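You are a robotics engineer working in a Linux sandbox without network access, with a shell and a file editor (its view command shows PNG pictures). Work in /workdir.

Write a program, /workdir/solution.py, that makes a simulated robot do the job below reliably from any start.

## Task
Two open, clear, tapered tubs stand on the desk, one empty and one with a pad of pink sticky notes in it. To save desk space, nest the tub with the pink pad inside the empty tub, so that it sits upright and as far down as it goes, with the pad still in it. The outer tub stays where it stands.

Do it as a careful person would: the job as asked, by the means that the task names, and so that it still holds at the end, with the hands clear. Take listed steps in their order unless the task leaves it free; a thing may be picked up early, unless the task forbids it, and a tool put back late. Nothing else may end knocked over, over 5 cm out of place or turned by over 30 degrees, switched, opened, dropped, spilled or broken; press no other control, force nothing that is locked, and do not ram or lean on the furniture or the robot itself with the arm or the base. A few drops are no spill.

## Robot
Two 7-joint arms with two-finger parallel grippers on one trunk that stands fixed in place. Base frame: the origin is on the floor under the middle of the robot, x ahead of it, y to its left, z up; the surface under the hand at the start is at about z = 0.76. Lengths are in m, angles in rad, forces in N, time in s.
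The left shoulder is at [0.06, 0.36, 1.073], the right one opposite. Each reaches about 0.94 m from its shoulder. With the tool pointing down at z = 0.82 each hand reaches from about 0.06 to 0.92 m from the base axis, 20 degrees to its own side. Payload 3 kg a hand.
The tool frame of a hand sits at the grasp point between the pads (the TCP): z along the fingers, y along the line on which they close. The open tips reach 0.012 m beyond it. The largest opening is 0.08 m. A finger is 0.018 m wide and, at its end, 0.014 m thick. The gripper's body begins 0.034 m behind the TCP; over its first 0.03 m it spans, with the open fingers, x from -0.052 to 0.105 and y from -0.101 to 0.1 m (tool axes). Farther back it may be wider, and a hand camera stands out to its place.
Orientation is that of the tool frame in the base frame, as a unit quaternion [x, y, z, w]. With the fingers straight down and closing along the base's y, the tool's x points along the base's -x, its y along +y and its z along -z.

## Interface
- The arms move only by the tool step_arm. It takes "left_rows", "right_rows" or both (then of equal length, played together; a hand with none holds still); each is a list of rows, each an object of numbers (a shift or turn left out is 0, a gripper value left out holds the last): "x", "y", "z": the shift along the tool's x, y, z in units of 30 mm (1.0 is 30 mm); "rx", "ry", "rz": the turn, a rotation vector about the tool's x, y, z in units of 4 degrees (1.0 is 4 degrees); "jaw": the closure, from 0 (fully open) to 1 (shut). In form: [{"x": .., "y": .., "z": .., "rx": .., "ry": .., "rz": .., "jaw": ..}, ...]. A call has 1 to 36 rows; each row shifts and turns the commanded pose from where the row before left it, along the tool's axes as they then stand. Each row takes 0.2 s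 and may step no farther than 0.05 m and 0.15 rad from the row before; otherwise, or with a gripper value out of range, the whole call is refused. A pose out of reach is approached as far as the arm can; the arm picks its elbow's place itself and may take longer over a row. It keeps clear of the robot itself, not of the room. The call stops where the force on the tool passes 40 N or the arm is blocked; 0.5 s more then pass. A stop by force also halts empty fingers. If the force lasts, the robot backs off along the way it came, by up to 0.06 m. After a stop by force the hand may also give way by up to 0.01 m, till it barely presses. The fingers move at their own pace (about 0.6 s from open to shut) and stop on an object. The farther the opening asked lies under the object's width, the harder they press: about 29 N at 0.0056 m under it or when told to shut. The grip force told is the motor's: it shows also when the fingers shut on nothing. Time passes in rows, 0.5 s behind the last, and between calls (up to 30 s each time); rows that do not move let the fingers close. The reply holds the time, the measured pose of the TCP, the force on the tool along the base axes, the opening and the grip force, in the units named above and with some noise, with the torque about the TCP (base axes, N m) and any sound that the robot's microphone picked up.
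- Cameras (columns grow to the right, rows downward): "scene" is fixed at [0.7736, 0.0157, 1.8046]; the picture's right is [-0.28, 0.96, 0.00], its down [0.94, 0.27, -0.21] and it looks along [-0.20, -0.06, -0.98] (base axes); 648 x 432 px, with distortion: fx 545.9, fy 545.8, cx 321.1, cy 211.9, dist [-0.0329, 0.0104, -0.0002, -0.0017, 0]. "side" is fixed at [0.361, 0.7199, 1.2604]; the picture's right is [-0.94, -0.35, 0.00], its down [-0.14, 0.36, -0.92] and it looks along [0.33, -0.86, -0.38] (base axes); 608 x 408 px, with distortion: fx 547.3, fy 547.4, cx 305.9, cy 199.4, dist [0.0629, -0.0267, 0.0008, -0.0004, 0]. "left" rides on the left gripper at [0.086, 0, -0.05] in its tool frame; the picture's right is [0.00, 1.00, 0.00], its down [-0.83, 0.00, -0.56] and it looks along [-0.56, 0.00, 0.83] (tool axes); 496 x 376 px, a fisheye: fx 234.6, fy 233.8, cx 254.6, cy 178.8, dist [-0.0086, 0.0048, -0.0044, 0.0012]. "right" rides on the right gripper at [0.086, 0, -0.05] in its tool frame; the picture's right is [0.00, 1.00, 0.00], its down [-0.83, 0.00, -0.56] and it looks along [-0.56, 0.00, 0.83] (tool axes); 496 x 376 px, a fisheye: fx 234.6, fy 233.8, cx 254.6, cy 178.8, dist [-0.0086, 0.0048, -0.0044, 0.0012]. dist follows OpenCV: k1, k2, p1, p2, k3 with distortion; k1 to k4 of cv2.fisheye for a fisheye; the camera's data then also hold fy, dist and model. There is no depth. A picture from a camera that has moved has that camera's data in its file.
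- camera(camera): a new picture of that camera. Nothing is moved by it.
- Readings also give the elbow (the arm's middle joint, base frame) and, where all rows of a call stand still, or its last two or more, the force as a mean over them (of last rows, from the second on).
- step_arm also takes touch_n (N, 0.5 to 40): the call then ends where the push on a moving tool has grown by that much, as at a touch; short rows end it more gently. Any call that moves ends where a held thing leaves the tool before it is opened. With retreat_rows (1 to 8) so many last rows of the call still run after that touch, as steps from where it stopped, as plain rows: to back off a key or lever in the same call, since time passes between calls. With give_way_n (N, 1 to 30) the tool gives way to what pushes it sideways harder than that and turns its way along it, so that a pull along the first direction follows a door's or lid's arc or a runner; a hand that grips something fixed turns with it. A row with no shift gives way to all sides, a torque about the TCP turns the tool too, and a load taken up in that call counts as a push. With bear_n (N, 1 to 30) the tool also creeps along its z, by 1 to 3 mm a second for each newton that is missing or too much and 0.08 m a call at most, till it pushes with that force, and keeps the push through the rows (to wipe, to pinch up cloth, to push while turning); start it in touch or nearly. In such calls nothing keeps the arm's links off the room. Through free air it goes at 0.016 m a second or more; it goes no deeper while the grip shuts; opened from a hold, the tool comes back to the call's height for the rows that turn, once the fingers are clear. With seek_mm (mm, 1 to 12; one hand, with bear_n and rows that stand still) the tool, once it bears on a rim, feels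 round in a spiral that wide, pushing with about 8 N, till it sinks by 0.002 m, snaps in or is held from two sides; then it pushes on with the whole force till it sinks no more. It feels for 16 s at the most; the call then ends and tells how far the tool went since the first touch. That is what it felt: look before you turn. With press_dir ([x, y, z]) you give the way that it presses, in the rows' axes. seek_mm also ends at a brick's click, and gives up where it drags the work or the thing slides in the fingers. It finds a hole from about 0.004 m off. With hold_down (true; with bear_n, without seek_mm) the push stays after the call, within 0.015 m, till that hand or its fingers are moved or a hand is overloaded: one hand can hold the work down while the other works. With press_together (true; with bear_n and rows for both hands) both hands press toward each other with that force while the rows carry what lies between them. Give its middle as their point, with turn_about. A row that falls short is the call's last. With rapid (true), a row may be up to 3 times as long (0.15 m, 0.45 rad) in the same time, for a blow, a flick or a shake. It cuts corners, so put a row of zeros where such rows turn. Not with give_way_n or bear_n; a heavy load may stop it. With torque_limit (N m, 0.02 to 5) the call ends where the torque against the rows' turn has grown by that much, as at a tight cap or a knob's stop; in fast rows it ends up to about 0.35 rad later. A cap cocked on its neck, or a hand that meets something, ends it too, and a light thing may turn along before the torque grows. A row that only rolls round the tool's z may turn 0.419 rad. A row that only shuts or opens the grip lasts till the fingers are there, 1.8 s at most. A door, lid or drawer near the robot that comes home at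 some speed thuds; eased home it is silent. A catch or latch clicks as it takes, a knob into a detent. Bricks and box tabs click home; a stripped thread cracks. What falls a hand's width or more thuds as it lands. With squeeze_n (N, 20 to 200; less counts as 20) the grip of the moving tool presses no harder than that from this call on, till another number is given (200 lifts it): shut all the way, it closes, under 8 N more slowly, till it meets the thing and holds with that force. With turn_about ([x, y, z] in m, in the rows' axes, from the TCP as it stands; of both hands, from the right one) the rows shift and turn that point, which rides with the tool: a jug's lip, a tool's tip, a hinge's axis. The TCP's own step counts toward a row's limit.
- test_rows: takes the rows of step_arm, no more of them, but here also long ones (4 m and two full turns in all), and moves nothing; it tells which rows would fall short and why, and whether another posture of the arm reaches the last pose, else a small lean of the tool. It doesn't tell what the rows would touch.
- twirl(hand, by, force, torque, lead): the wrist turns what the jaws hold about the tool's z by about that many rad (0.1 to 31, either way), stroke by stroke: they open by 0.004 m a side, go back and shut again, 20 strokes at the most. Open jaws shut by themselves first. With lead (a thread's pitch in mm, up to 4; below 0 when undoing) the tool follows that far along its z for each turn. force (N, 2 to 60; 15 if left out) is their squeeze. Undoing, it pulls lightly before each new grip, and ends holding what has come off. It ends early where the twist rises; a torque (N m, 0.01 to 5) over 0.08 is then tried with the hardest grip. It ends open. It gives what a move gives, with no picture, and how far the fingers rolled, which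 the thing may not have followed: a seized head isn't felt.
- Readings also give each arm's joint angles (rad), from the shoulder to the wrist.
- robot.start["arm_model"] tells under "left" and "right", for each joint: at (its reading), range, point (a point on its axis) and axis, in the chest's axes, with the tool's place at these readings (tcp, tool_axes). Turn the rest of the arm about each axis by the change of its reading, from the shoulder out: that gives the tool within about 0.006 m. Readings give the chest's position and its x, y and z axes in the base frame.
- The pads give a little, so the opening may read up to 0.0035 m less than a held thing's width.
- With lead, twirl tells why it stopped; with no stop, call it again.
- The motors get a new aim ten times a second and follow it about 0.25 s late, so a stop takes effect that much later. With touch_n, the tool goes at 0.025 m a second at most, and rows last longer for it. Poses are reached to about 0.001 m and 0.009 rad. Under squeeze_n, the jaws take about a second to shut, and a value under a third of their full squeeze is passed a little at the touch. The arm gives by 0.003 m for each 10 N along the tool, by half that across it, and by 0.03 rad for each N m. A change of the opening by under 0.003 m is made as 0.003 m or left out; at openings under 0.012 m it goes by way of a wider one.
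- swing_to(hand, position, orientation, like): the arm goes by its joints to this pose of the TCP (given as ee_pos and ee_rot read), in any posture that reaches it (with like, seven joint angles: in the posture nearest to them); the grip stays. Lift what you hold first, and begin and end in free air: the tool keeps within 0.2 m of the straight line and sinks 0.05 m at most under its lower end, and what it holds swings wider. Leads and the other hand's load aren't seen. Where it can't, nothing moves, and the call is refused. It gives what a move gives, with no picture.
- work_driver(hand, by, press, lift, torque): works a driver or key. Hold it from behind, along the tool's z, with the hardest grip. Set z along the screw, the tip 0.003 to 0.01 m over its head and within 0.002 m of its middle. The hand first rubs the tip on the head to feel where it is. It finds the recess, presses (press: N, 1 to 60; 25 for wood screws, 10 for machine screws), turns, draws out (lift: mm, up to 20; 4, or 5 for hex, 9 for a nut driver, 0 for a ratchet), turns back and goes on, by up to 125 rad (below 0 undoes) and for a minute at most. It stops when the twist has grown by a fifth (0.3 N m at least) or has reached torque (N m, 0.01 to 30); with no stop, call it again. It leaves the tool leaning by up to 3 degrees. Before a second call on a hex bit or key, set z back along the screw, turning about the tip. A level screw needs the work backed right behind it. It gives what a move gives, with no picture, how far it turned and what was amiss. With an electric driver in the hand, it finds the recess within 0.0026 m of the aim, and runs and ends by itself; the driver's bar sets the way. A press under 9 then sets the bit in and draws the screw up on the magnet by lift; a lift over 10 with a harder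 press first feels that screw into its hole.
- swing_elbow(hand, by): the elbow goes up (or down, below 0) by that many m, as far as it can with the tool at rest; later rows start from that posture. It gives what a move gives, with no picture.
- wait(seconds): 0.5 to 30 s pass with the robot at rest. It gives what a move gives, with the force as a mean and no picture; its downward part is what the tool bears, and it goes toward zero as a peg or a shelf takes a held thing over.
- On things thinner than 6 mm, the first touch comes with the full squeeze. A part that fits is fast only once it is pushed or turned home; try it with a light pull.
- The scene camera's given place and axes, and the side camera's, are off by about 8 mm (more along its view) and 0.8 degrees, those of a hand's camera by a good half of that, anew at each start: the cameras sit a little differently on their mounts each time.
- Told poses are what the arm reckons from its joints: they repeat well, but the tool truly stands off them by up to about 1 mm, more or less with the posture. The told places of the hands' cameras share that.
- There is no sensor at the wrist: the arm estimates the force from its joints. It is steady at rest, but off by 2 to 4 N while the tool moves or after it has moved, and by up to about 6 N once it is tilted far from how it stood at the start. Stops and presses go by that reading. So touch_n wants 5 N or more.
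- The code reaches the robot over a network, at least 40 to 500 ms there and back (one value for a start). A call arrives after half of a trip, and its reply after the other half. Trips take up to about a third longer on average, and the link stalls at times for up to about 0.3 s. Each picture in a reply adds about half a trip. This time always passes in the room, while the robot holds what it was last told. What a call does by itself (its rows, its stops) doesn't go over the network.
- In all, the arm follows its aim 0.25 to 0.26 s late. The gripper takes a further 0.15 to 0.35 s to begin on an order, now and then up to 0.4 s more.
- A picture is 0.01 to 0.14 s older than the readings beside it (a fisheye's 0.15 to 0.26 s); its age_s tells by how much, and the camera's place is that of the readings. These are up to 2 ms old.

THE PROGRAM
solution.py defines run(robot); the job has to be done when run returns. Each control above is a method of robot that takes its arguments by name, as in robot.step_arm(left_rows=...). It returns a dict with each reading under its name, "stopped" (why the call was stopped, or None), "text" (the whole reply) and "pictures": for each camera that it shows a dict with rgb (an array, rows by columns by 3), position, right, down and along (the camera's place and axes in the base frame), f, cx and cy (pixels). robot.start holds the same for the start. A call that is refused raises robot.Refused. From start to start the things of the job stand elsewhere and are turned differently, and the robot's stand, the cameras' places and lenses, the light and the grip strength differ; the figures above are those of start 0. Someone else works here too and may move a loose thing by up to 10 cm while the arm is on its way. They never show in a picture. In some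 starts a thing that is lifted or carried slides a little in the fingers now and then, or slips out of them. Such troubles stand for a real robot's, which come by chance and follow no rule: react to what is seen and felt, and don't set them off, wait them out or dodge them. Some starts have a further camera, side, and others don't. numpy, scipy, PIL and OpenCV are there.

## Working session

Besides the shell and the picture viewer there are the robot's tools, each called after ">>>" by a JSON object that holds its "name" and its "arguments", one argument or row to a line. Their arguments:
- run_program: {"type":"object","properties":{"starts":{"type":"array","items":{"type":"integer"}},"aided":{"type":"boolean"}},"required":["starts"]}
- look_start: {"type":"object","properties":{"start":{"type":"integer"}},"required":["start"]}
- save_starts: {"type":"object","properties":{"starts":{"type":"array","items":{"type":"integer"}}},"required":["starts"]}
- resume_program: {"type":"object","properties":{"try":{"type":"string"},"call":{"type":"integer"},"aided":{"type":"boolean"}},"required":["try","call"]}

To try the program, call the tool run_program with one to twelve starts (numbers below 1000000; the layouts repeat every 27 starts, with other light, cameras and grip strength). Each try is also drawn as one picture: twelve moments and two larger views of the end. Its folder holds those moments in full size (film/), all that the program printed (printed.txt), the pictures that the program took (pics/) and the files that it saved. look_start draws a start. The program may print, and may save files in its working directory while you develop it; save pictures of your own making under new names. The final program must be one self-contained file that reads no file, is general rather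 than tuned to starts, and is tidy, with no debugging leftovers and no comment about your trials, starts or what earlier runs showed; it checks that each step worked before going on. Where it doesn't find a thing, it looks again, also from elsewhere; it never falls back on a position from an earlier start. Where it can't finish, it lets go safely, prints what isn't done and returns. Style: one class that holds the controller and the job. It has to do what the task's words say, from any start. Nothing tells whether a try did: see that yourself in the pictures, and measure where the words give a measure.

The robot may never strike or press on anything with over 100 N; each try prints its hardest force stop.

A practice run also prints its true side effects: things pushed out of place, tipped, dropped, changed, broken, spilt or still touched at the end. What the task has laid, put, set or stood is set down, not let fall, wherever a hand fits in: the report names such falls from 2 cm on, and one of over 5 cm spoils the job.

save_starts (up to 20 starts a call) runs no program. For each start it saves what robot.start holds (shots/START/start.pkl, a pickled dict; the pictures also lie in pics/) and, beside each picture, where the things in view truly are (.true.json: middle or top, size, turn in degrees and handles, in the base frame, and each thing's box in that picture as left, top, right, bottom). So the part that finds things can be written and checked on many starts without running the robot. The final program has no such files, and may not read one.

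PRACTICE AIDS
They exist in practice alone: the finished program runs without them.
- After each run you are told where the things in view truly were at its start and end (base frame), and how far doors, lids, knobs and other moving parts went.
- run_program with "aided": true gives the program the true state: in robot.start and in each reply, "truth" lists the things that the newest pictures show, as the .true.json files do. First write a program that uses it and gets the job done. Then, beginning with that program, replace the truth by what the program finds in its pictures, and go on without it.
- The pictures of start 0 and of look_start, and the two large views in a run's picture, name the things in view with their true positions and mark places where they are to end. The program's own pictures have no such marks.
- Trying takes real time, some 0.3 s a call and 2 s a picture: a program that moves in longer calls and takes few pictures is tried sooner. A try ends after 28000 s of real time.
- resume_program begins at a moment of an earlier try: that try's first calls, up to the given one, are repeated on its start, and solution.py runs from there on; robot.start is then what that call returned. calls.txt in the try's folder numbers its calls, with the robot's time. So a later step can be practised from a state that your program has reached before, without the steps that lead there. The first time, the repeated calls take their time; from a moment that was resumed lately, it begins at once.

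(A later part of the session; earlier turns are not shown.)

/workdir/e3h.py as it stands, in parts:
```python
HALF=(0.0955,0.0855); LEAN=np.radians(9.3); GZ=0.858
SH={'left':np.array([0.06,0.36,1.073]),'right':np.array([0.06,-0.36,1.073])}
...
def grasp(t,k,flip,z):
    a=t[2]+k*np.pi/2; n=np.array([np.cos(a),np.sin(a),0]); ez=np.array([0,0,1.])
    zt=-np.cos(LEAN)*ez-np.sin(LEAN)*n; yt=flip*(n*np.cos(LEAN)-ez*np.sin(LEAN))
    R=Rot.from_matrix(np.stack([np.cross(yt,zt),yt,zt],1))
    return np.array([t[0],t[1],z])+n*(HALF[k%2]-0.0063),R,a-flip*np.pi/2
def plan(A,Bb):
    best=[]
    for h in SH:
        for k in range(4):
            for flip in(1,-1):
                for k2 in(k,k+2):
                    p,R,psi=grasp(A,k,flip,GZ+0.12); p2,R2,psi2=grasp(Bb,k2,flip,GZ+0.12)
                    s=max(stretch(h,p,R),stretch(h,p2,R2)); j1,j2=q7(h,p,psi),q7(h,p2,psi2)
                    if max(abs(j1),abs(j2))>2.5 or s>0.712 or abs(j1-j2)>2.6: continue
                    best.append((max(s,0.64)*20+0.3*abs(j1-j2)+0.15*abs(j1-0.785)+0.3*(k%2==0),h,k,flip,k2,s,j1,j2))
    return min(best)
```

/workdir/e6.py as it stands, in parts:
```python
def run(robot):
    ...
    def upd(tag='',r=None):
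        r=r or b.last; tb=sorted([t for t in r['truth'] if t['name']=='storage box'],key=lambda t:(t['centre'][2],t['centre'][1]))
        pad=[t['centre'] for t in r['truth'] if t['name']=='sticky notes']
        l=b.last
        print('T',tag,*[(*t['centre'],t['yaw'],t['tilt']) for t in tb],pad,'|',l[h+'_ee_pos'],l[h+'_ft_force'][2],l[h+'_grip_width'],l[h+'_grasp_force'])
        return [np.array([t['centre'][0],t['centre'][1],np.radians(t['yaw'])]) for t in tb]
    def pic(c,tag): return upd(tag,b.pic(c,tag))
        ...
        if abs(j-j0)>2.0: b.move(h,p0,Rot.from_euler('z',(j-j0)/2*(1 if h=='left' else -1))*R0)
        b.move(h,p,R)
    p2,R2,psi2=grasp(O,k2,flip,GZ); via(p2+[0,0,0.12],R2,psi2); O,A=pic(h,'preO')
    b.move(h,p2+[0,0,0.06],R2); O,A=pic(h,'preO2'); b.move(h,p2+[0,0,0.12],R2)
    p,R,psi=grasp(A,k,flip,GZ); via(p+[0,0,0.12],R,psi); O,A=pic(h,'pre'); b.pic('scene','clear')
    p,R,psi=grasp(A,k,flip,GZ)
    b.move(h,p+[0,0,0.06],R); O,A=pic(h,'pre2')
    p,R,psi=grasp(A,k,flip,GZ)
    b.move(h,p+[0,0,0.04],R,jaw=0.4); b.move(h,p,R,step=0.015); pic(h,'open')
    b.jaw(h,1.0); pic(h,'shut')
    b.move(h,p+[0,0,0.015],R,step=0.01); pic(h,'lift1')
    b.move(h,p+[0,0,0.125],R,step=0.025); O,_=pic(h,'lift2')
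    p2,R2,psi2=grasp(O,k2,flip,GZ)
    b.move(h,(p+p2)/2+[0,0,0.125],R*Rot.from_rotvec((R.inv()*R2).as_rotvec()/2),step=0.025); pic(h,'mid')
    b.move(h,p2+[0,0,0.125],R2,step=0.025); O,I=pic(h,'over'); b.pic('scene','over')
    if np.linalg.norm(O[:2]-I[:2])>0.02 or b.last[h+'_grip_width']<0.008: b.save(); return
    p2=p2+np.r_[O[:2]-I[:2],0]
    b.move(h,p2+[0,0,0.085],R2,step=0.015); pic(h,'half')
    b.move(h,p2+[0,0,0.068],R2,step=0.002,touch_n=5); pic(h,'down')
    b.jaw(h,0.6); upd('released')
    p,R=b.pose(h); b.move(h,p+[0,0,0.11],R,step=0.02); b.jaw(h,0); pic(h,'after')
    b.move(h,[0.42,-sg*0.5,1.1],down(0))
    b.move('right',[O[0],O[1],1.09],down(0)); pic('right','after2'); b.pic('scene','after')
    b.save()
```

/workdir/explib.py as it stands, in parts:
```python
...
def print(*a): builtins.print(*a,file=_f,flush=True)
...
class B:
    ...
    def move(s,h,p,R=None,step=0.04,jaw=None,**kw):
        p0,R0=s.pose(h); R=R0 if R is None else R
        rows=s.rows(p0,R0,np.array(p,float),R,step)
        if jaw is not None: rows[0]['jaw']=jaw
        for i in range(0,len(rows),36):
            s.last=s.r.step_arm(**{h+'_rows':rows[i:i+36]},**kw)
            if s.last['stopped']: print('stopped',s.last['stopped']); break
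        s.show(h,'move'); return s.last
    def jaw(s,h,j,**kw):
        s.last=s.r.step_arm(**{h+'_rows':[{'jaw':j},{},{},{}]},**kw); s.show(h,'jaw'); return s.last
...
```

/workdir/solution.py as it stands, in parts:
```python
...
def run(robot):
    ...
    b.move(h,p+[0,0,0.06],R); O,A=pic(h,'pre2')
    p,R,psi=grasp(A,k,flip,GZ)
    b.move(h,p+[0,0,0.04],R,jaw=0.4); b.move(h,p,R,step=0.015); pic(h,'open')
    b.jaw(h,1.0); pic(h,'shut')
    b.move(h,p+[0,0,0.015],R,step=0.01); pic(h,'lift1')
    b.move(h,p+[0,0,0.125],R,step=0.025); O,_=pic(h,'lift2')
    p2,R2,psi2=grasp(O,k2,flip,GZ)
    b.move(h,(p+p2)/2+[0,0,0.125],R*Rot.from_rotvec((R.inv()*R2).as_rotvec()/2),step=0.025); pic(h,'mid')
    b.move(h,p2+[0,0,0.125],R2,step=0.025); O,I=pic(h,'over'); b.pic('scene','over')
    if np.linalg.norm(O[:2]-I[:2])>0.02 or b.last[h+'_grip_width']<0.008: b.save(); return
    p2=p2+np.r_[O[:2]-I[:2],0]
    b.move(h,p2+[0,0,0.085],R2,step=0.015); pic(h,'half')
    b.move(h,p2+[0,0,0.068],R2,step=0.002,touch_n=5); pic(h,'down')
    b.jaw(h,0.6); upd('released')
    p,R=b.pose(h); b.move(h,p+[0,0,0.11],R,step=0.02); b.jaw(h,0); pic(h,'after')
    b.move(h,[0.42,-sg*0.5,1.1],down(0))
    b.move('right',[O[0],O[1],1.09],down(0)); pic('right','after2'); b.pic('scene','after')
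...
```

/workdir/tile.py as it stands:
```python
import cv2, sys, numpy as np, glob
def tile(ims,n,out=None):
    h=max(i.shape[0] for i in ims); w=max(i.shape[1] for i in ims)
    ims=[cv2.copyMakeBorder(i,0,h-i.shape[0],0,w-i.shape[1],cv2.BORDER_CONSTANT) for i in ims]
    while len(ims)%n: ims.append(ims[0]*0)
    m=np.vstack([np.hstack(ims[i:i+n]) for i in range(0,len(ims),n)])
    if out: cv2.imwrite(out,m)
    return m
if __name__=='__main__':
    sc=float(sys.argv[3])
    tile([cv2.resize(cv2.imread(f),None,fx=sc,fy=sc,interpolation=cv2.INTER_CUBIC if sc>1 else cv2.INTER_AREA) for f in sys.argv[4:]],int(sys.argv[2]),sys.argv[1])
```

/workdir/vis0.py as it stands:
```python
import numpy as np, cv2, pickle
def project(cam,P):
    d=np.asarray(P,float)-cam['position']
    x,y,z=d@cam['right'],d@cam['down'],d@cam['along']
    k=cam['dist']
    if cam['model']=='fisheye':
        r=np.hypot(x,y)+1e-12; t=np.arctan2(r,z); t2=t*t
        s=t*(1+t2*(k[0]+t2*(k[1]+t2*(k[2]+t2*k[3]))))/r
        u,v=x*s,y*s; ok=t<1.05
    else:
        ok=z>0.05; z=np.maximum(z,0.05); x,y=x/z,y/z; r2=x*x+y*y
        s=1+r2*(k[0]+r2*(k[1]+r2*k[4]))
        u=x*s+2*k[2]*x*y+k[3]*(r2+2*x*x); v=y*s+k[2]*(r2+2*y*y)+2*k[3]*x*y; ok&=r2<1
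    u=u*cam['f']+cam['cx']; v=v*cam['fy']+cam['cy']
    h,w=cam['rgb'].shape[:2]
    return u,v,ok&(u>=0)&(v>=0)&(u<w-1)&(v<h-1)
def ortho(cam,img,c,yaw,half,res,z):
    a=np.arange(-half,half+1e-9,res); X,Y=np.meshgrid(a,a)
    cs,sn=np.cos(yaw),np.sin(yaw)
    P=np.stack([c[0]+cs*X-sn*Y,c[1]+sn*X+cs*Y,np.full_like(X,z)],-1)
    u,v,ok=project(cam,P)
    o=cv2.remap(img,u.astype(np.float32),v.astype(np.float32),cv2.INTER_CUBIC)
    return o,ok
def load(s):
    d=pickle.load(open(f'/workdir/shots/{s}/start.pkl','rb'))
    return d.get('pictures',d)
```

View /workdir/v/t.png

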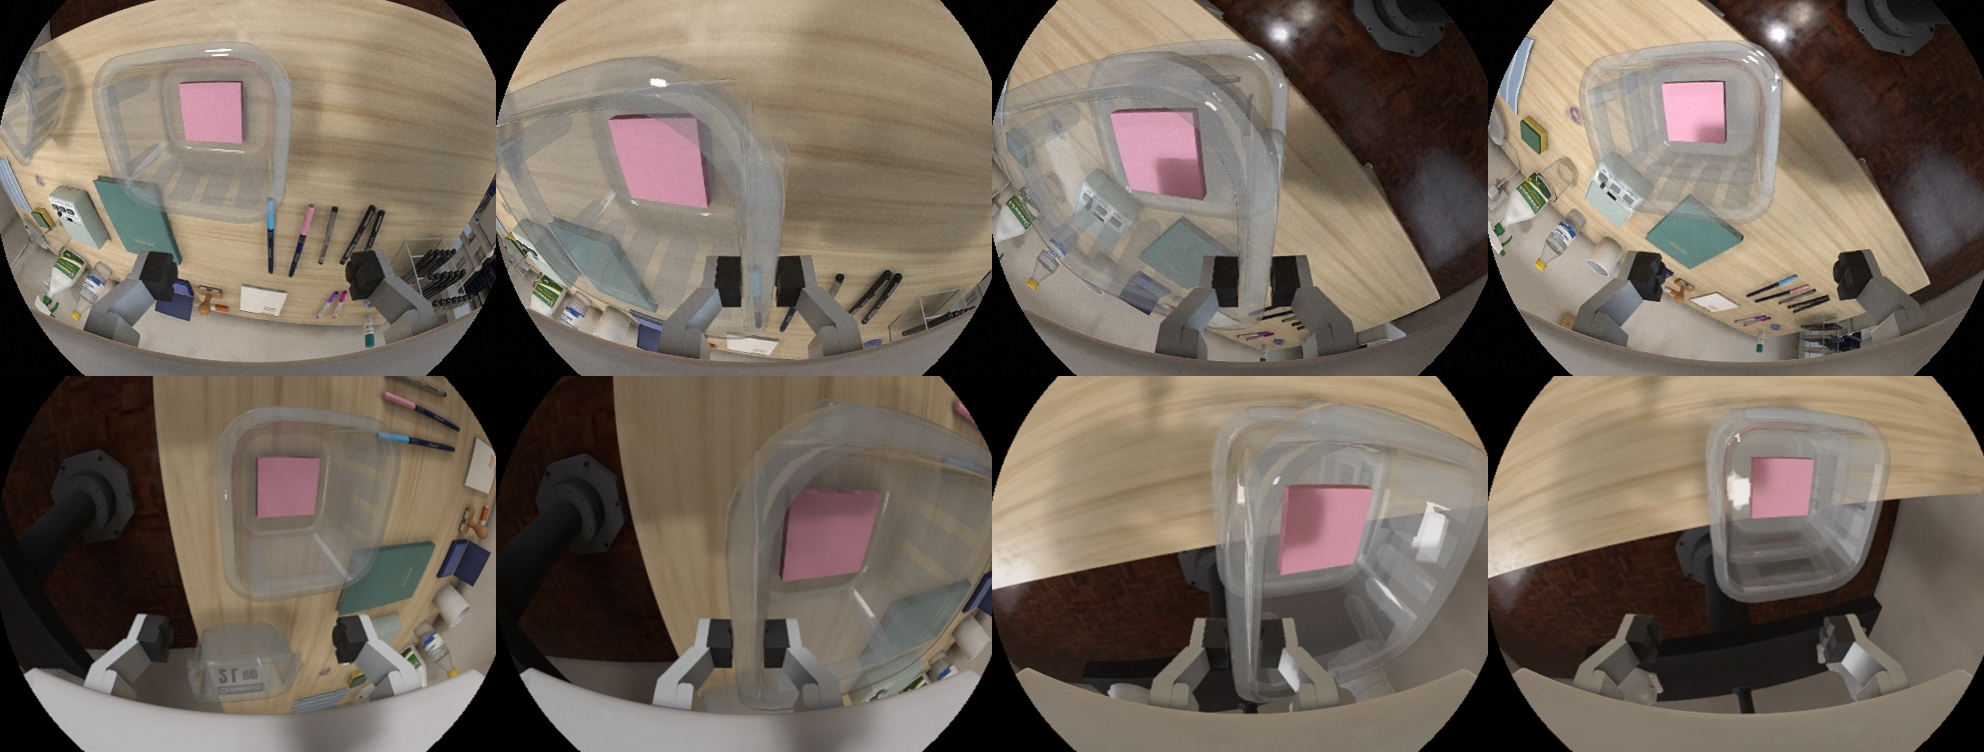

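```bash
cd /workdir; sed -i 's/GZ=0.858/GZ=0.840/; s/HALF\[k%2\]-0.0063/HALF[k%2]-0.0150/; s/+0.3\*(k%2==0)/+30*(k%2==0)/' e3h.py; python3 - <<'E'
s=open('e6.py').read()
s=s.replace("""    b.move(h,p2+[0,0,0.085],R2,step=0.015); pic(h,'half')
""","""    zi=max(t['centre'][2] for t in b.last['truth'] if t['name']=='storage box'); p2[2]=b.last[h+'_ee_pos'][2]-(zi-0.811)
    b.move(h,p2+[0,0,0.085],R2,step=0.015); pic(h,'half')
    n=np.array([np.cos(O[2]+k2*np.pi/2),np.sin(O[2]+k2*np.pi/2),0]); t=np.cross([0,0,1],n)
    def rel(tag):
        tb=sorted([t for t in b.last['truth'] if t['name']=='storage box'],key=lambda t:t['centre'][2])
        d=np.array(tb[1]['centre'])-tb[0]['centre']; e=np.array(b.last[h+'_ee_pos'])-p2; g=np.array(tb[0]['centre'])-np.r_[O[:2],0]
        print('REL',tag,np.round([d@n*1e3,d@t*1e3,d[2]*1e3]),'hand',np.round([e@n*1e3,e@t*1e3]),'outer',np.round([g@n*1e3,g@t*1e3]),tb[1]['tilt'],tb[1]['yaw']-tb[0]['yaw'])
    for z,a in ((0.092,0.017),(0.082,0.012)):
        for d in (n,-n,0*n,t,-t,0*n):
            b.move(h,p2+[0,0,z]+d*a,R2,step=0.008); rel(z)
    O=upd('wiggled')[0]; p2[:2]=grasp(O,k2,flip,GZ)[0][:2]
    b.move(h,p2+[0,0,0.082],R2,step=0.008)
""").replace("b.move(h,p+[0,0,0.04],R,jaw=0.4)","b.move(h,p+[0,0,0.05],R,jaw=0.4)").replace("b.jaw(h,0.6)","b.jaw(h,0.4)")
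open('e7.py','w').write(s)
E
cat explib.py e3h.py e7.py > solution.py
```

```text
(no output)
```

>>> {"name": "run_program", "arguments": {
  "starts": [13,24,28,12,33],
  "aided": true
}}

```text
start 13: the program ran to its end; ended at 38 s after 29 calls; force stops 0; side effects: box is still touched; picture: runs/010_start13/film.png
truly, at the start (base frame, m): storage box middle [0.7, 0.15, 0.811], turned -90.0 degrees; storage box middle [0.66, -0.188, 0.811], turned -131.0 degrees; sticky notes middle [0.7, 0.15, 0.769], turned -90.0 degrees
truly, at the end (base frame, m): storage box middle [0.659, -0.188, 0.936], turned -131.0 degrees; storage box middle [0.66, -0.188, 0.811], turned -131.0 degrees; sticky notes middle [0.659, -0.188, 0.894], turned -131.0 degrees; black label key middle [0.896, -0.197, 0.813], slid to -0.0 (shut 0.0, open 0.003); brush label key middle [0.896, -0.23, 0.813], slid to -0.0 (shut 0.0, open 0.003); felt label key middle [0.896, -0.263, 0.813], slid to -0.0 (shut 0.0, open 0.003); label printer power switch middle [0.914, -0.256, 0.815], slid to 0.0 (shut 0.0, open 0.014); journal cover middle [0.93, -0.035, 0.776], turned to -0.0 degrees (shut 0.0, open 184.0); label printer middle [0.945, -0.23, 0.785], turned -90.0 degrees; bullet journal middle [0.93, -0.035, 0.767], turned -90.0 degrees; label printer lid middle [0.976, -0.23, 0.808], turned to -0.0 degrees (shut 0.0, open 105.0); label tape cassette middle [0.973, -0.23, 0.797], turned -90.0 degrees
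truly, parts that move: journal cover turns from 0 (shut) to 184 (open) degrees: -0 at the start, -0 to -0 on the way, -0 at the end; black label key slides from 0 (shut) to 3 (open) mm: -0 at the start, -0 to -0 on the way, -0 at the end; brush label key slides from 0 (shut) to 3 (open) mm: -0 at the start, -0 to -0 on the way, -0 at the end; felt label key slides from 0 (shut) to 3 (open) mm: -0 at the start, -0 to -0 on the way, -0 at the end; label printer power switch slides from 0 (shut) to 14 (open) mm: 0 at the start, 0 to 0 on the way, 0 at the end; label printer lid turns from 0 (shut) to 105 (open) degrees: -0 at the start, -0 to -0 on the way, -0 at the end

start 24: the program ran to its end; ended at 42 s after 30 calls; force stops 0; side effects: box is still touched; picture: runs/010_start24/film.png
truly, at the start (base frame, m): storage box middle [0.75, 0.2, 0.811], turned -90.0 degrees; storage box middle [0.706, -0.092, 0.811], turned -165.0 degrees; sticky notes middle [0.75, 0.2, 0.769], turned -90.0 degrees
truly, at the end (base frame, m): storage box middle [0.704, -0.093, 0.935], turned -165.0 degrees; storage box middle [0.706, -0.092, 0.811], turned -165.0 degrees; sticky notes middle [0.704, -0.092, 0.893], turned -165.0 degrees; black label key middle [0.946, -0.147, 0.813], slid to -0.0 (shut 0.0, open 0.003); brush label key middle [0.946, -0.18, 0.813], slid to -0.0 (shut 0.0, open 0.003); journal cover middle [0.98, 0.015, 0.776], turned to -0.0 degrees (shut 0.0, open 184.0); felt label key middle [0.946, -0.213, 0.813], slid to -0.0 (shut 0.0, open 0.003); bullet journal middle [0.98, 0.015, 0.767], turned -90.0 degrees; label printer power switch middle [0.964, -0.206, 0.815], slid to 0.0 (shut 0.0, open 0.014); label printer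 middle [0.995, -0.18, 0.785], turned -90.0 degrees; label printer lid middle [1.026, -0.18, 0.808], turned to -0.0 degrees (shut 0.0, open 105.0); label tape cassette middle [1.023, -0.18, 0.797], turned -90.0 degrees; brush pen cap middle [0.904, 0.276, 0.766], turned 93.0 degrees
truly, parts that move: journal cover turns from 0 (shut) to 184 (open) degrees: -0 at the start, -0 to -0 on the way, -0 at the end; black label key slides from 0 (shut) to 3 (open) mm: -0 at the start, -0 to -0 on the way, -0 at the end; brush label key slides from 0 (shut) to 3 (open) mm: -0 at the start, -0 to -0 on the way, -0 at the end; felt label key slides from 0 (shut) to 3 (open) mm: -0 at the start, -0 to -0 on the way, -0 at the end; label printer power switch slides from 0 (shut) to 14 (open) mm: 0 at the start, 0 to 0 on the way, 0 at the end; label printer lid turns from 0 (shut) to 105 (open) degrees: -0 at the start, -0 to -0 on the way, -0 at the end

start 28: the program ran to its end; ended at 35 s after 30 calls; force stops 0; side effects: box is still touched; picture: runs/010_start28/film.png
truly, at the start (base frame, m): storage box middle [0.75, 0.15, 0.811], turned -90.0 degrees; storage box middle [0.694, -0.167, 0.811], turned 17.0 degrees
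truly, at the end (base frame, m): storage box middle [0.692, -0.164, 0.925], turned -163.0 degrees; storage box middle [0.694, -0.167, 0.811], turned 17.0 degrees; sticky notes middle [0.696, -0.175, 0.882], turned -167.0 degrees; black label key middle [0.946, -0.197, 0.813], slid to -0.0 (shut 0.0, open 0.003); brush label key middle [0.946, -0.23, 0.813], slid to -0.0 (shut 0.0, open 0.003); felt label key middle [0.946, -0.263, 0.813], slid to -0.0 (shut 0.0, open 0.003); label printer power switch middle [0.964, -0.256, 0.815], slid to 0.0 (shut 0.0, open 0.014); journal cover middle [0.98, -0.035, 0.776], turned to -0.0 degrees (shut 0.0, open 184.0); bullet journal middle [0.98, -0.035, 0.767], turned -90.0 degrees; label printer middle [0.995, -0.23, 0.785], turned -90.0 degrees; label printer lid middle [1.026, -0.23, 0.808], turned to -0.0 degrees (shut 0.0, open 105.0); brush pen cap middle [0.904, 0.226, 0.766], turned 93.0 degrees
truly, parts that move: journal cover turns from 0 (shut) to 184 (open) degrees: -0 at the start, -0 to -0 on the way, -0 at the end; black label key slides from 0 (shut) to 3 (open) mm: -0 at the start, -0 to -0 on the way, -0 at the end; brush label key slides from 0 (shut) to 3 (open) mm: -0 at the start, -0 to -0 on the way, -0 at the end; felt label key slides from 0 (shut) to 3 (open) mm: -0 at the start, -0 to -0 on the way, -0 at the end; label printer power switch slides from 0 (shut) to 14 (open) mm: 0 at the start, 0 to 0 on the way, 0 at the end; label printer lid turns from 0 (shut) to 105 (open) degrees: -0 at the start, -0 to -0 on the way, -0 at the end

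start 12: the program ran to its end; ended at 32 s after 30 calls; force stops 0; side effects: box is still touched; picture: runs/010_start12/film.png
truly, at the start (base frame, m): storage box middle [0.7, 0.15, 0.811], turned -90.0 degrees; storage box middle [0.641, -0.193, 0.811], turned -47.0 degrees; sticky notes middle [0.7, 0.15, 0.769], turned -90.0 degrees; felt label key middle [0.896, -0.263, 0.813], slid to -0.0 (shut 0.0, open 0.003)
truly, at the end (base frame, m): storage box middle [0.638, -0.195, 0.926], turned -47.0 degrees; storage box middle [0.641, -0.193, 0.811], turned -47.0 degrees; sticky notes middle [0.645, -0.19, 0.883], turned -51.0 degrees; brush label key middle [0.896, -0.23, 0.813], slid to -0.0 (shut 0.0, open 0.003); felt label key middle [0.896, -0.263, 0.813], slid to -0.0 (shut 0.0, open 0.003); black label key middle [0.896, -0.197, 0.813], slid to -0.0 (shut 0.0, open 0.003); label printer power switch middle [0.914, -0.256, 0.815], slid to 0.0 (shut 0.0, open 0.014); label printer middle [0.945, -0.23, 0.785], turned -90.0 degrees; label printer lid middle [0.976, -0.23, 0.808], turned to -0.0 degrees (shut 0.0, open 105.0); label tape cassette middle [0.973, -0.23, 0.797], turned -90.0 degrees; journal cover middle [0.93, -0.035, 0.776], turned to -0.0 degrees (shut 0.0, open 184.0); bullet journal middle [0.93, -0.035, 0.767], turned -90.0 degrees
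truly, parts that move: felt label key slides from 0 (shut) to 3 (open) mm: -0 at the start, -0 to -0 on the way, -0 at the end; journal cover turns from 0 (shut) to 184 (open) degrees: -0 at the start, -0 to -0 on the way, -0 at the end; black label key slides from 0 (shut) to 3 (open) mm: -0 at the start, -0 to -0 on the way, -0 at the end; brush label key slides from 0 (shut) to 3 (open) mm: -0 at the start, -0 to -0 on the way, -0 at the end; label printer power switch slides from 0 (shut) to 14 (open) mm: 0 at the start, 0 to 0 on the way, 0 at the end; label printer lid turns from 0 (shut) to 105 (open) degrees: -0 at the start, -0 to -0 on the way, -0 at the end

start 33: the program ran to its end; ended at 39 s after 30 calls; force stops 0; side effects: box is still touched; picture: runs/010_start33/film.png
truly, at the start (base frame, m): storage box middle [0.7, 0.2, 0.811], turned -90.0 degrees; storage box middle [0.626, -0.106, 0.811], turned -6.0 degrees; sticky notes middle [0.7, 0.2, 0.769], turned -90.0 degrees
truly, at the end (base frame, m): storage box middle [0.661, -0.022, 0.919], turned 175.0 degrees; storage box middle [0.662, -0.027, 0.811], turned -5.0 degrees; sticky notes middle [0.659, -0.033, 0.875], turned 174.0 degrees; journal cover middle [0.93, 0.015, 0.776], turned to -0.0 degrees (shut 0.0, open 184.0); bullet journal middle [0.93, 0.015, 0.767], turned -90.0 degrees; black label key middle [0.896, -0.147, 0.813], slid to -0.0 (shut 0.0, open 0.003); brush label key middle [0.896, -0.18, 0.813], slid to -0.0 (shut 0.0, open 0.003); brush pen cap middle [0.854, 0.276, 0.766], turned 93.0 degrees; felt label key middle [0.896, -0.213, 0.813], slid to -0.0 (shut 0.0, open 0.003); label printer power switch middle [0.914, -0.206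, 0.815], slid to 0.0 (shut 0.0, open 0.014); label printer middle [0.945, -0.18, 0.785], turned -90.0 degrees; brush pen cap middle [0.859, 0.333, 0.766], turned 87.0 degrees; label printer lid middle [0.976, -0.18, 0.808], turned to -0.0 degrees (shut 0.0, open 105.0); brush pen middle [0.93, 0.28, 0.766], turned 93.0 degrees; fineliner cap middle [0.853, 0.371, 0.766], turned 92.0 degrees; brush pen middle [0.935, 0.329, 0.766], turned 87.0 degrees
truly, parts that move: journal cover turns from 0 (shut) to 184 (open) degrees: -0 at the start, -0 to -0 on the way, -0 at the end; black label key slides from 0 (shut) to 3 (open) mm: -0 at the start, -0 to -0 on the way, -0 at the end; brush label key slides from 0 (shut) to 3 (open) mm: -0 at the start, -0 to -0 on the way, -0 at the end; felt label key slides from 0 (shut) to 3 (open) mm: -0 at the start, -0 to -0 on the way, -0 at the end; label printer power switch slides from 0 (shut) to 14 (open) mm: 0 at the start, 0 to 0 on the way, 0 at the end; label printer lid turns from 0 (shut) to 105 (open) degrees: -0 at the start, -0 to -0 on the way, -0 at the end
```

```bash
cd /workdir; for s in 13 24 28 12 33; do echo == $s; tr -d ' ' < runs/010_start$s/log.txt | grep -E '^(T(shut|lift|over|down|released)|stop)'| sed -E 's/^T([a-z0-9]+)\([^)]*\)/\1 /' | cut -c1-130; done; grep REL runs/010_start{12,33}/log.txt | cut -d: -f2
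```

```text
== 13
shut (0.7,0.15,0.811,-90.0,0)[[0.701,0.15,0.769]]|[0.6299,0.1501,0.8405]2.60.003144.2
lift1 (0.699,0.15,0.824,-90.0,1)[[0.698,0.149,0.782]]|[0.6294,0.1505,0.8552]-2.60.003144.3
lift2 (0.7,0.15,0.934,-90.0,1)[[0.699,0.15,0.892]]|[0.6293,0.1504,0.9639]-2.90.003144.2
over (0.66,-0.188,0.935,-131.0,1)[[0.659,-0.188,0.893]]|[0.6068,-0.1419,0.9662]-0.90.003143.9
== 24
shut (0.75,0.2,0.811,-90.0,0)[[0.75,0.2,0.769]]|[0.6792,0.2006,0.8405]0.80.003324.7
lift1 (0.749,0.199,0.823,-90.0,2)[[0.748,0.198,0.781]]|[0.6799,0.2,0.8537]-2.40.003125.0
lift2 (0.748,0.199,0.936,-90.0,1)[[0.748,0.199,0.894]]|[0.6778,0.2001,0.966]-3.40.003125.3
over (0.705,-0.093,0.935,-165.0,1)[[0.704,-0.092,0.893]]|[0.6871,-0.0245,0.9656]-3.40.003124.7
== 28
shut (0.75,0.15,0.811,-90.0,0)[[0.75,0.15,0.769]]|[0.6795,0.1507,0.8408]0.10.003141.7
lift1 (0.749,0.149,0.822,-90.0,2)[[0.748,0.149,0.78]]|[0.6799,0.1496,0.8541]-2.80.003141.9
lift2 (0.746,0.15,0.925,-90.0,6)[[0.757,0.151,0.882]]|[0.6783,0.1499,0.9652]-2.70.004342.3
over (0.692,-0.164,0.925,-163.0,6)[[0.697,-0.174,0.882]]|[0.6729,-0.0982,0.9652]-3.10.004541.6
== 12
shut (0.7,0.15,0.811,-90.0,0)[[0.7,0.15,0.769]]|[0.6298,0.1498,0.8399]1.90.00342.6
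lift1 (0.698,0.15,0.824,-90.0,2)[[0.697,0.15,0.782]]|[0.629,0.1496,0.8548]-5.50.00343.1
lift2 (0.701,0.15,0.932,-90.0,1)[[0.723,0.151,0.908]]|[0.6287,0.15,0.9638]-6.10.012123.5
over (0.638,-0.195,0.926,-47.0,6)[[0.645,-0.19,0.883]]|[0.5887,-0.2412,0.9651]-3.10.004343.2
== 33
shut (0.7,0.2,0.811,-90.0,0)[[0.7,0.2,0.769]]|[0.6298,0.2,0.8398]-1.30.002929.0
lift1 (0.699,0.201,0.826,-90.0,1)[[0.699,0.201,0.784]]|[0.6295,0.2004,0.8556]-4.60.002928.9
lift2 (0.695,0.2,0.919,-90.0,9)[[0.706,0.199,0.875]]|[0.6291,0.1998,0.9646]-4.20.005629.3
over (0.662,-0.022,0.92,175.0,8)[[0.66,-0.034,0.875]]|[0.6679,0.0433,0.9644]-4.90.005429.2
```

```bash
cd /workdir; python3 - <<'E'
s=open('e7.py').read()
s=s.replace("<0.008","<0.0015")
s=s.replace("""    b.move(h,p2+[0,0,0.125],R2,step=0.025); O,I=pic(h,'over')""","""    n=np.array([np.cos(O[2]+k2*np.pi/2),np.sin(O[2]+k2*np.pi/2),0]); xt=R2.apply([1,0,0])
    b.move(h,p2+[0,0,0.125]-0.04*n+0.015*xt,R2,step=0.025); pic(h,'peek')
    b.move(h,p2+[0,0,0.125],R2,step=0.025); O,I=pic(h,'over')""")
open('e7.py','w').write(s)
E
cat explib.py e3h.py e7.py > solution.py
```

```text
(no output)
```

>>> {"name": "run_program", "arguments": {
  "starts": [1,2,8,34],
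  "aided": true
}}

```text
start 1: the program ran to its end; ended at 86 s after 57 calls; force stops 0; side effects: none; picture: runs/011_start1/film.png
truly, at the start (base frame, m): storage box middle [0.75, 0.15, 0.811], turned -90.0 degrees; storage box middle [0.694, -0.167, 0.811], turned 17.0 degrees
truly, at the end (base frame, m): storage box middle [0.697, -0.167, 0.881], turned -163.0 degrees; storage box middle [0.697, -0.167, 0.811], turned 17.0 degrees; sticky notes middle [0.696, -0.166, 0.839], turned -163.0 degrees; black label key middle [0.946, -0.197, 0.813], slid to -0.0 (shut 0.0, open 0.003); brush label key middle [0.946, -0.23, 0.813], slid to -0.0 (shut 0.0, open 0.003); felt label key middle [0.946, -0.263, 0.813], slid to -0.0 (shut 0.0, open 0.003); label printer power switch middle [0.964, -0.256, 0.815], slid to 0.0 (shut 0.0, open 0.014); label printer middle [0.995, -0.23, 0.785], turned -90.0 degrees; label printer lid middle [1.026, -0.23, 0.808], turned to -0.0 degrees (shut 0.0, open 105.0); journal cover middle [0.98, -0.035, 0.776], turned to -0.0 degrees (shut 0.0, open 184.0); label tape cassette middle [1.023, -0.23, 0.797], turned -90.0 degrees; bullet journal middle [0.98, -0.035, 0.767], turned -90.0 degrees
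truly, parts that move: journal cover turns from 0 (shut) to 184 (open) degrees: -0 at the start, -0 to -0 on the way, -0 at the end; black label key slides from 0 (shut) to 3 (open) mm: -0 at the start, -0 to -0 on the way, -0 at the end; brush label key slides from 0 (shut) to 3 (open) mm: -0 at the start, -0 to -0 on the way, -0 at the end; felt label key slides from 0 (shut) to 3 (open) mm: -0 at the start, -0 to -0 on the way, -0 at the end; label printer power switch slides from 0 (shut) to 14 (open) mm: 0 at the start, 0 to 0 on the way, 0 at the end; label printer lid turns from 0 (shut) to 105 (open) degrees: -0 at the start, -0 to -0 on the way, -0 at the end

start 2: the program ran to its end; ended at 91 s after 56 calls; force stops 0; side effects: none; picture: runs/011_start2/film.png
truly, at the start (base frame, m): storage box middle [0.75, 0.15, 0.811], turned -90.0 degrees; storage box middle [0.711, -0.156, 0.811], turned 94.0 degrees
truly, at the end (base frame, m): storage box middle [0.713, -0.154, 0.881], turned -86.0 degrees; storage box middle [0.713, -0.154, 0.811], turned 94.0 degrees; sticky notes middle [0.712, -0.154, 0.839], turned -86.0 degrees; black label key middle [0.946, -0.197, 0.813], slid to -0.0 (shut 0.0, open 0.003); brush label key middle [0.946, -0.23, 0.813], slid to -0.0 (shut 0.0, open 0.003); felt label key middle [0.946, -0.263, 0.813], slid to -0.0 (shut 0.0, open 0.003); label printer power switch middle [0.964, -0.256, 0.815], slid to 0.0 (shut 0.0, open 0.014); label printer middle [0.995, -0.23, 0.785], turned -90.0 degrees; label printer lid middle [1.026, -0.23, 0.808], turned to -0.0 degrees (shut 0.0, open 105.0); journal cover middle [0.98, -0.035, 0.776], turned to -0.0 degrees (shut 0.0, open 184.0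); label tape cassette middle [1.023, -0.23, 0.797], turned -90.0 degrees; bullet journal middle [0.98, -0.035, 0.767], turned -90.0 degrees
truly, parts that move: journal cover turns from 0 (shut) to 184 (open) degrees: -0 at the start, -0 to -0 on the way, -0 at the end; black label key slides from 0 (shut) to 3 (open) mm: -0 at the start, -0 to -0 on the way, -0 at the end; brush label key slides from 0 (shut) to 3 (open) mm: -0 at the start, -0 to -0 on the way, -0 at the end; felt label key slides from 0 (shut) to 3 (open) mm: -0 at the start, -0 to -0 on the way, -0 at the end; label printer power switch slides from 0 (shut) to 14 (open) mm: 0 at the start, 0 to 0 on the way, 0 at the end; label printer lid turns from 0 (shut) to 105 (open) degrees: -0 at the start, -0 to -0 on the way, -0 at the end

start 8: the program ran to its end; ended at 76 s after 57 calls; force stops 0; side effects: none; picture: runs/011_start8/film.png
truly, at the start (base frame, m): storage box middle [0.75, 0.1, 0.811], turned -90.0 degrees; storage box middle [0.716, -0.295, 0.811], turned 141.0 degrees
truly, at the end (base frame, m): storage box middle [0.717, -0.293, 0.881], turned -39.0 degrees; storage box middle [0.716, -0.294, 0.811], turned 141.0 degrees; sticky notes middle [0.717, -0.294, 0.839], turned -39.0 degrees; brush label key middle [0.946, -0.28, 0.813], slid to -0.0 (shut 0.0, open 0.003); felt label key middle [0.946, -0.313, 0.813], slid to -0.0 (shut 0.0, open 0.003); black label key middle [0.946, -0.247, 0.813], slid to -0.0 (shut 0.0, open 0.003); label printer power switch middle [0.964, -0.306, 0.815], slid to 0.0 (shut 0.0, open 0.014); label printer middle [0.995, -0.28, 0.785], turned -90.0 degrees; label printer lid middle [1.026, -0.28, 0.808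], turned to -0.0 degrees (shut 0.0, open 105.0)
truly, parts that move: journal cover turns from 0 (shut) to 184 (open) degrees: -0 at the start, -0 to -0 on the way, -0 at the end; brush label key slides from 0 (shut) to 3 (open) mm: -0 at the start, -0 to -0 on the way, -0 at the end; felt label key slides from 0 (shut) to 3 (open) mm: -0 at the start, -0 to -0 on the way, -0 at the end; black label key slides from 0 (shut) to 3 (open) mm: -0 at the start, -0 to -0 on the way, -0 at the end; label printer power switch slides from 0 (shut) to 14 (open) mm: 0 at the start, 0 to 0 on the way, 0 at the end; label printer lid turns from 0 (shut) to 105 (open) degrees: -0 at the start, -0 to -0 on the way, -0 at the end

start 34: the program ran to its end; ended at 67 s after 56 calls; force stops 0; side effects: none; picture: runs/011_start34/film.png
truly, at the start (base frame, m): storage box middle [0.7, 0.1, 0.811], turned -90.0 degrees; storage box middle [0.702, -0.265, 0.811], turned -3.0 degrees
truly, at the end (base frame, m): storage box middle [0.704, -0.265, 0.881], turned 177.0 degrees; storage box middle [0.704, -0.265, 0.811], turned -3.0 degrees; sticky notes middle [0.704, -0.266, 0.839], turned 177.0 degrees; brush label key middle [0.896, -0.28, 0.813], slid to -0.0 (shut 0.0, open 0.003); black label key middle [0.896, -0.247, 0.813], slid to -0.0 (shut 0.0, open 0.003); felt label key middle [0.896, -0.313, 0.813], slid to -0.0 (shut 0.0, open 0.003); label printer power switch middle [0.915, -0.306, 0.815], slid to 0.0 (shut 0.0, open 0.014); label printer middle [0.945, -0.28, 0.785], turned -90.0 degrees; label printer lid middle [0.976, -0.28, 0.808], turned to -0.0 degrees (shut 0.0, open 105.0); journal cover middle [0.93, -0.085, 0.776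], turned to -0.0 degrees (shut 0.0, open 184.0); bullet journal middle [0.93, -0.085, 0.767], turned -90.0 degrees
truly, parts that move: journal cover turns from 0 (shut) to 184 (open) degrees: -0 at the start, -0 to -0 on the way, -0 at the end; brush label key slides from 0 (shut) to 3 (open) mm: -0 at the start, -0 to -0 on the way, -0 at the end; black label key slides from 0 (shut) to 3 (open) mm: -0 at the start, -0 to -0 on the way, -0 at the end; felt label key slides from 0 (shut) to 3 (open) mm: -0 at the start, -0 to -0 on the way, -0 at the end; label printer power switch slides from 0 (shut) to 14 (open) mm: 0 at the start, 0 to 0 on the way, 0 at the end; label printer lid turns from 0 (shut) to 105 (open) degrees: -0 at the start, -0 to -0 on the way, -0 at the end
```

```bash
cd /workdir; for s in 1 2 8 34; do echo == $s; tr -d ' ' < runs/011_start$s/log.txt | grep -E '^(T(over|down|released)|stop)'| cut -c1-150; done; grep REL runs/011_start{1,2}/log.txt | cut -d: -f2 | tr -s ' '; python3 - <<'E'
import pickle; from tile import tile
ims=[]
for r in (1,8):
    L={(p['cam'] if p['cam'] in('side','scene') else 'h',p['tag']):p for p in pickle.load(open(f'runs/011_start{r}/log.pkl','rb'))}
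    ims+=[L['h',k]['rgb'][:,:,::-1] for k in ('shut','peek','over','down')]
tile(ims,4,'v/t.png')
E
```

```text
== 1
Tover(0.694,-0.167,0.811,17.0,0)(0.693,-0.167,0.935,-163.0,1)[[0.693,-0.166,0.893]]|[0.6737,-0.0995,0.964]-4.20.003131.5
stoppedstoppedinrow8(lefthand):theforceonthetoolchangedbyasmuchaswasasked;thecommandedposenowliesontherow'sline,asfaralongasthetoolgot
Tdown(0.697,-0.167,0.811,17.0,0)(0.697,-0.167,0.881,-163.0,1)[[0.696,-0.167,0.839]]|[0.6767,-0.0996,0.9107]-1.90.003131.0
Treleased(0.697,-0.167,0.811,17.0,0)(0.697,-0.167,0.881,-163.0,1)[[0.696,-0.166,0.839]]|[0.6769,-0.0997,0.911]0.10.04830.1
== 2
Tover(0.711,-0.156,0.811,94.0,0)(0.71,-0.156,0.937,-86.0,0)[[0.71,-0.156,0.895]]|[0.6408,-0.1607,0.9657]-2.80.002736.3
stoppedstoppedinrow7(lefthand):theforceonthetoolchangedbyasmuchaswasasked;thecommandedposenowliesontherow'sline,asfaralongasthetoolgot
Tdown(0.713,-0.154,0.811,94.0,0)(0.713,-0.154,0.881,-86.0,0)[[0.713,-0.154,0.839]]|[0.6431,-0.1587,0.9097]-1.90.002737.0
Treleased(0.713,-0.154,0.811,94.0,0)(0.713,-0.154,0.881,-86.0,0)[[0.712,-0.154,0.839]]|[0.6428,-0.159,0.9095]-1.70.04840.0
== 8
Tover(0.716,-0.295,0.811,141.0,0)(0.717,-0.296,0.933,-39.0,2)[[0.717,-0.297,0.891]]|[0.672,-0.3492,0.9651]-1.20.003621.9
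Tdown(0.716,-0.294,0.811,141.0,0)(0.717,-0.293,0.881,-39.0,2)[[0.717,-0.294,0.839]]|[0.6713,-0.3474,0.9123]3.10.003622.1
Treleased(0.716,-0.294,0.811,141.0,0)(0.717,-0.293,0.881,-39.0,2)[[0.717,-0.294,0.839]]|[0.6713,-0.3474,0.9123]2.00.04820.1
== 34
Tover(0.702,-0.265,0.811,-3.0,0)(0.702,-0.265,0.936,177.0,0)[[0.702,-0.266,0.894]]|[0.7054,-0.1948,0.9649]-3.10.002945.3
Tdown(0.704,-0.265,0.811,-3.0,0)(0.705,-0.265,0.881,177.0,0)[[0.705,-0.266,0.839]]|[0.708,-0.1946,0.9093]-0.50.002944.9
Treleased(0.704,-0.265,0.811,-3.0,0)(0.704,-0.265,0.881,177.0,0)[[0.704,-0.266,0.839]]|[0.708,-0.1947,0.9076]-0.30.04840.1
REL 0.092 [11. -0. 92.] hand [16. 0.] outer [5. 0.] 1 -180.0
REL 0.092 [-11. -1. 92.] hand [-16. -0.] outer [-5. -0.] 1 -180.0
REL 0.092 [ 5. -1. 93.] hand [-1. -1.] outer [-5. -0.] 1 -180.0
REL 0.092 [ 7. 12. 92.] hand [ 1. 17.] outer [-6. 6.] 1 -180.0
REL 0.092 [ 6. -11. 93.] hand [ -0. -18.] outer [-6. -6.] 1 -180.0
REL 0.092 [ 6. 6. 93.] hand [0. 1.] outer [-6. -6.] 0 -180.0
REL 0.082 [ 9. 7. 82.] hand [11. 0.] outer [ 2. -7.] 1 -180.0
REL 0.082 [-10. 7. 83.] hand [-11. 1.] outer [-1. -7.] 1 -180.0
REL 0.082 [ 1. 6. 83.] hand [-0. -1.] outer [-1. -7.] 1 -180.0
REL 0.082 [ 1. 10. 82.] hand [ 0. 12.] outer [-1. 1.] 1 -180.0
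REL 0.082 [ 0. -9. 82.] hand [ -0. -12.] outer [-1. -3.] 1 -180.0
REL 0.082 [ 2. 2. 82.] hand [ 0. -0.] outer [-1. -3.] 1 -180.0
REL 0.092 [11. -1. 91.] hand [17. -0.] outer [6. 1.] 0 -180.0
REL 0.092 [-12. -2. 92.] hand [-17. -0.] outer [-6. 1.] 0 -180.0
REL 0.092 [ 5. -2. 92.] hand [-0. 0.] outer [-6. 1.] 0 -180.0
REL 0.092 [ 6. 12. 92.] hand [ 0. 17.] outer [-7. 4.] 0 -180.0
REL 0.092 [ 5. -11. 92.] hand [ 0. -17.] outer [-5. -5.] 0 -181.0
REL 0.092 [ 5. 4. 92.] hand [ 0. -0.] outer [-5. -5.] 0 -180.0
REL 0.082 [10. 5. 82.] hand [11. 0.] outer [ 1. -5.] 0 -180.0
REL 0.082 [-10. 5. 82.] hand [-11. -0.] outer [-1. -5.] 0 -180.0
REL 0.082 [ 0. 5. 82.] hand [-1. -0.] outer [-1. -5.] 0 -180.0
REL 0.082 [ 2. 10. 81.] hand [-0. 13.] outer [-2. 2.] 1 -180.0
REL 0.082 [ 2. -10. 81.] hand [ 0. -12.] outer [-2. -2.] 0 -180.0
REL 0.082 [ 2. 2. 83.] hand [0. 0.] outer [-2. -2.] 0 -180.0
```

View /workdir/v/t.png

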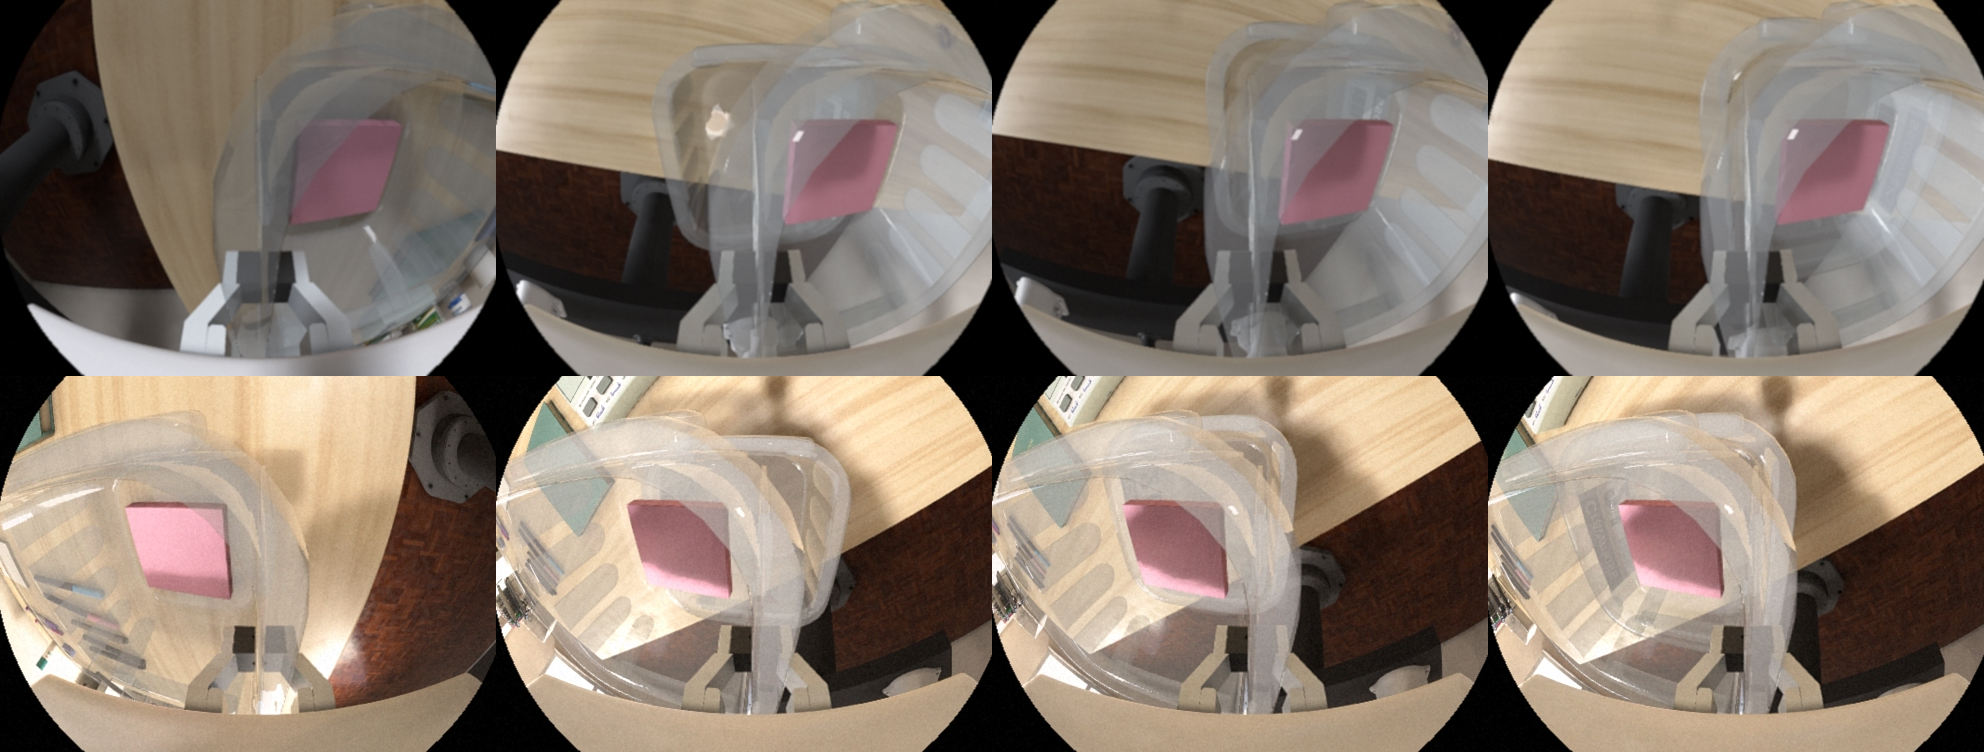

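```bash
cd /workdir
python3 - <<'E'
import pickle,cv2,numpy as np; from tile import tile; from vis0 import *
def feat(rgb):
    f=cv2.GaussianBlur(rgb.astype(np.float32),(0,0),1.0)+12
    c=np.log(f[...,0])-np.log(f[...,2]); return c
ims=[]
for r,k in (('009_start12','pre'),('009_start21','viewO'),('011_start8','peek'),('011_start1','peek'),('009_start22','preO'),('009_start2','after')):
    p=[p for p in pickle.load(open(f'runs/{r}/log.pkl','rb')) if p['tag']==k and p['cam'] in('left','right')][0]
    c=feat(p['rgb']); ims.append(cv2.cvtColor(np.clip((c+0.15)*300,0,255).astype(np.uint8),cv2.COLOR_GRAY2BGR))
for s in (8,6):
    c=feat(load(s)['scene']['rgb']); ims.append(cv2.resize(cv2.cvtColor(np.clip((c+0.15)*300,0,255).astype(np.uint8),cv2.COLOR_GRAY2BGR),(496,330)))
tile(ims,4,'v/t.png')
E
```

```text
(no output)
```

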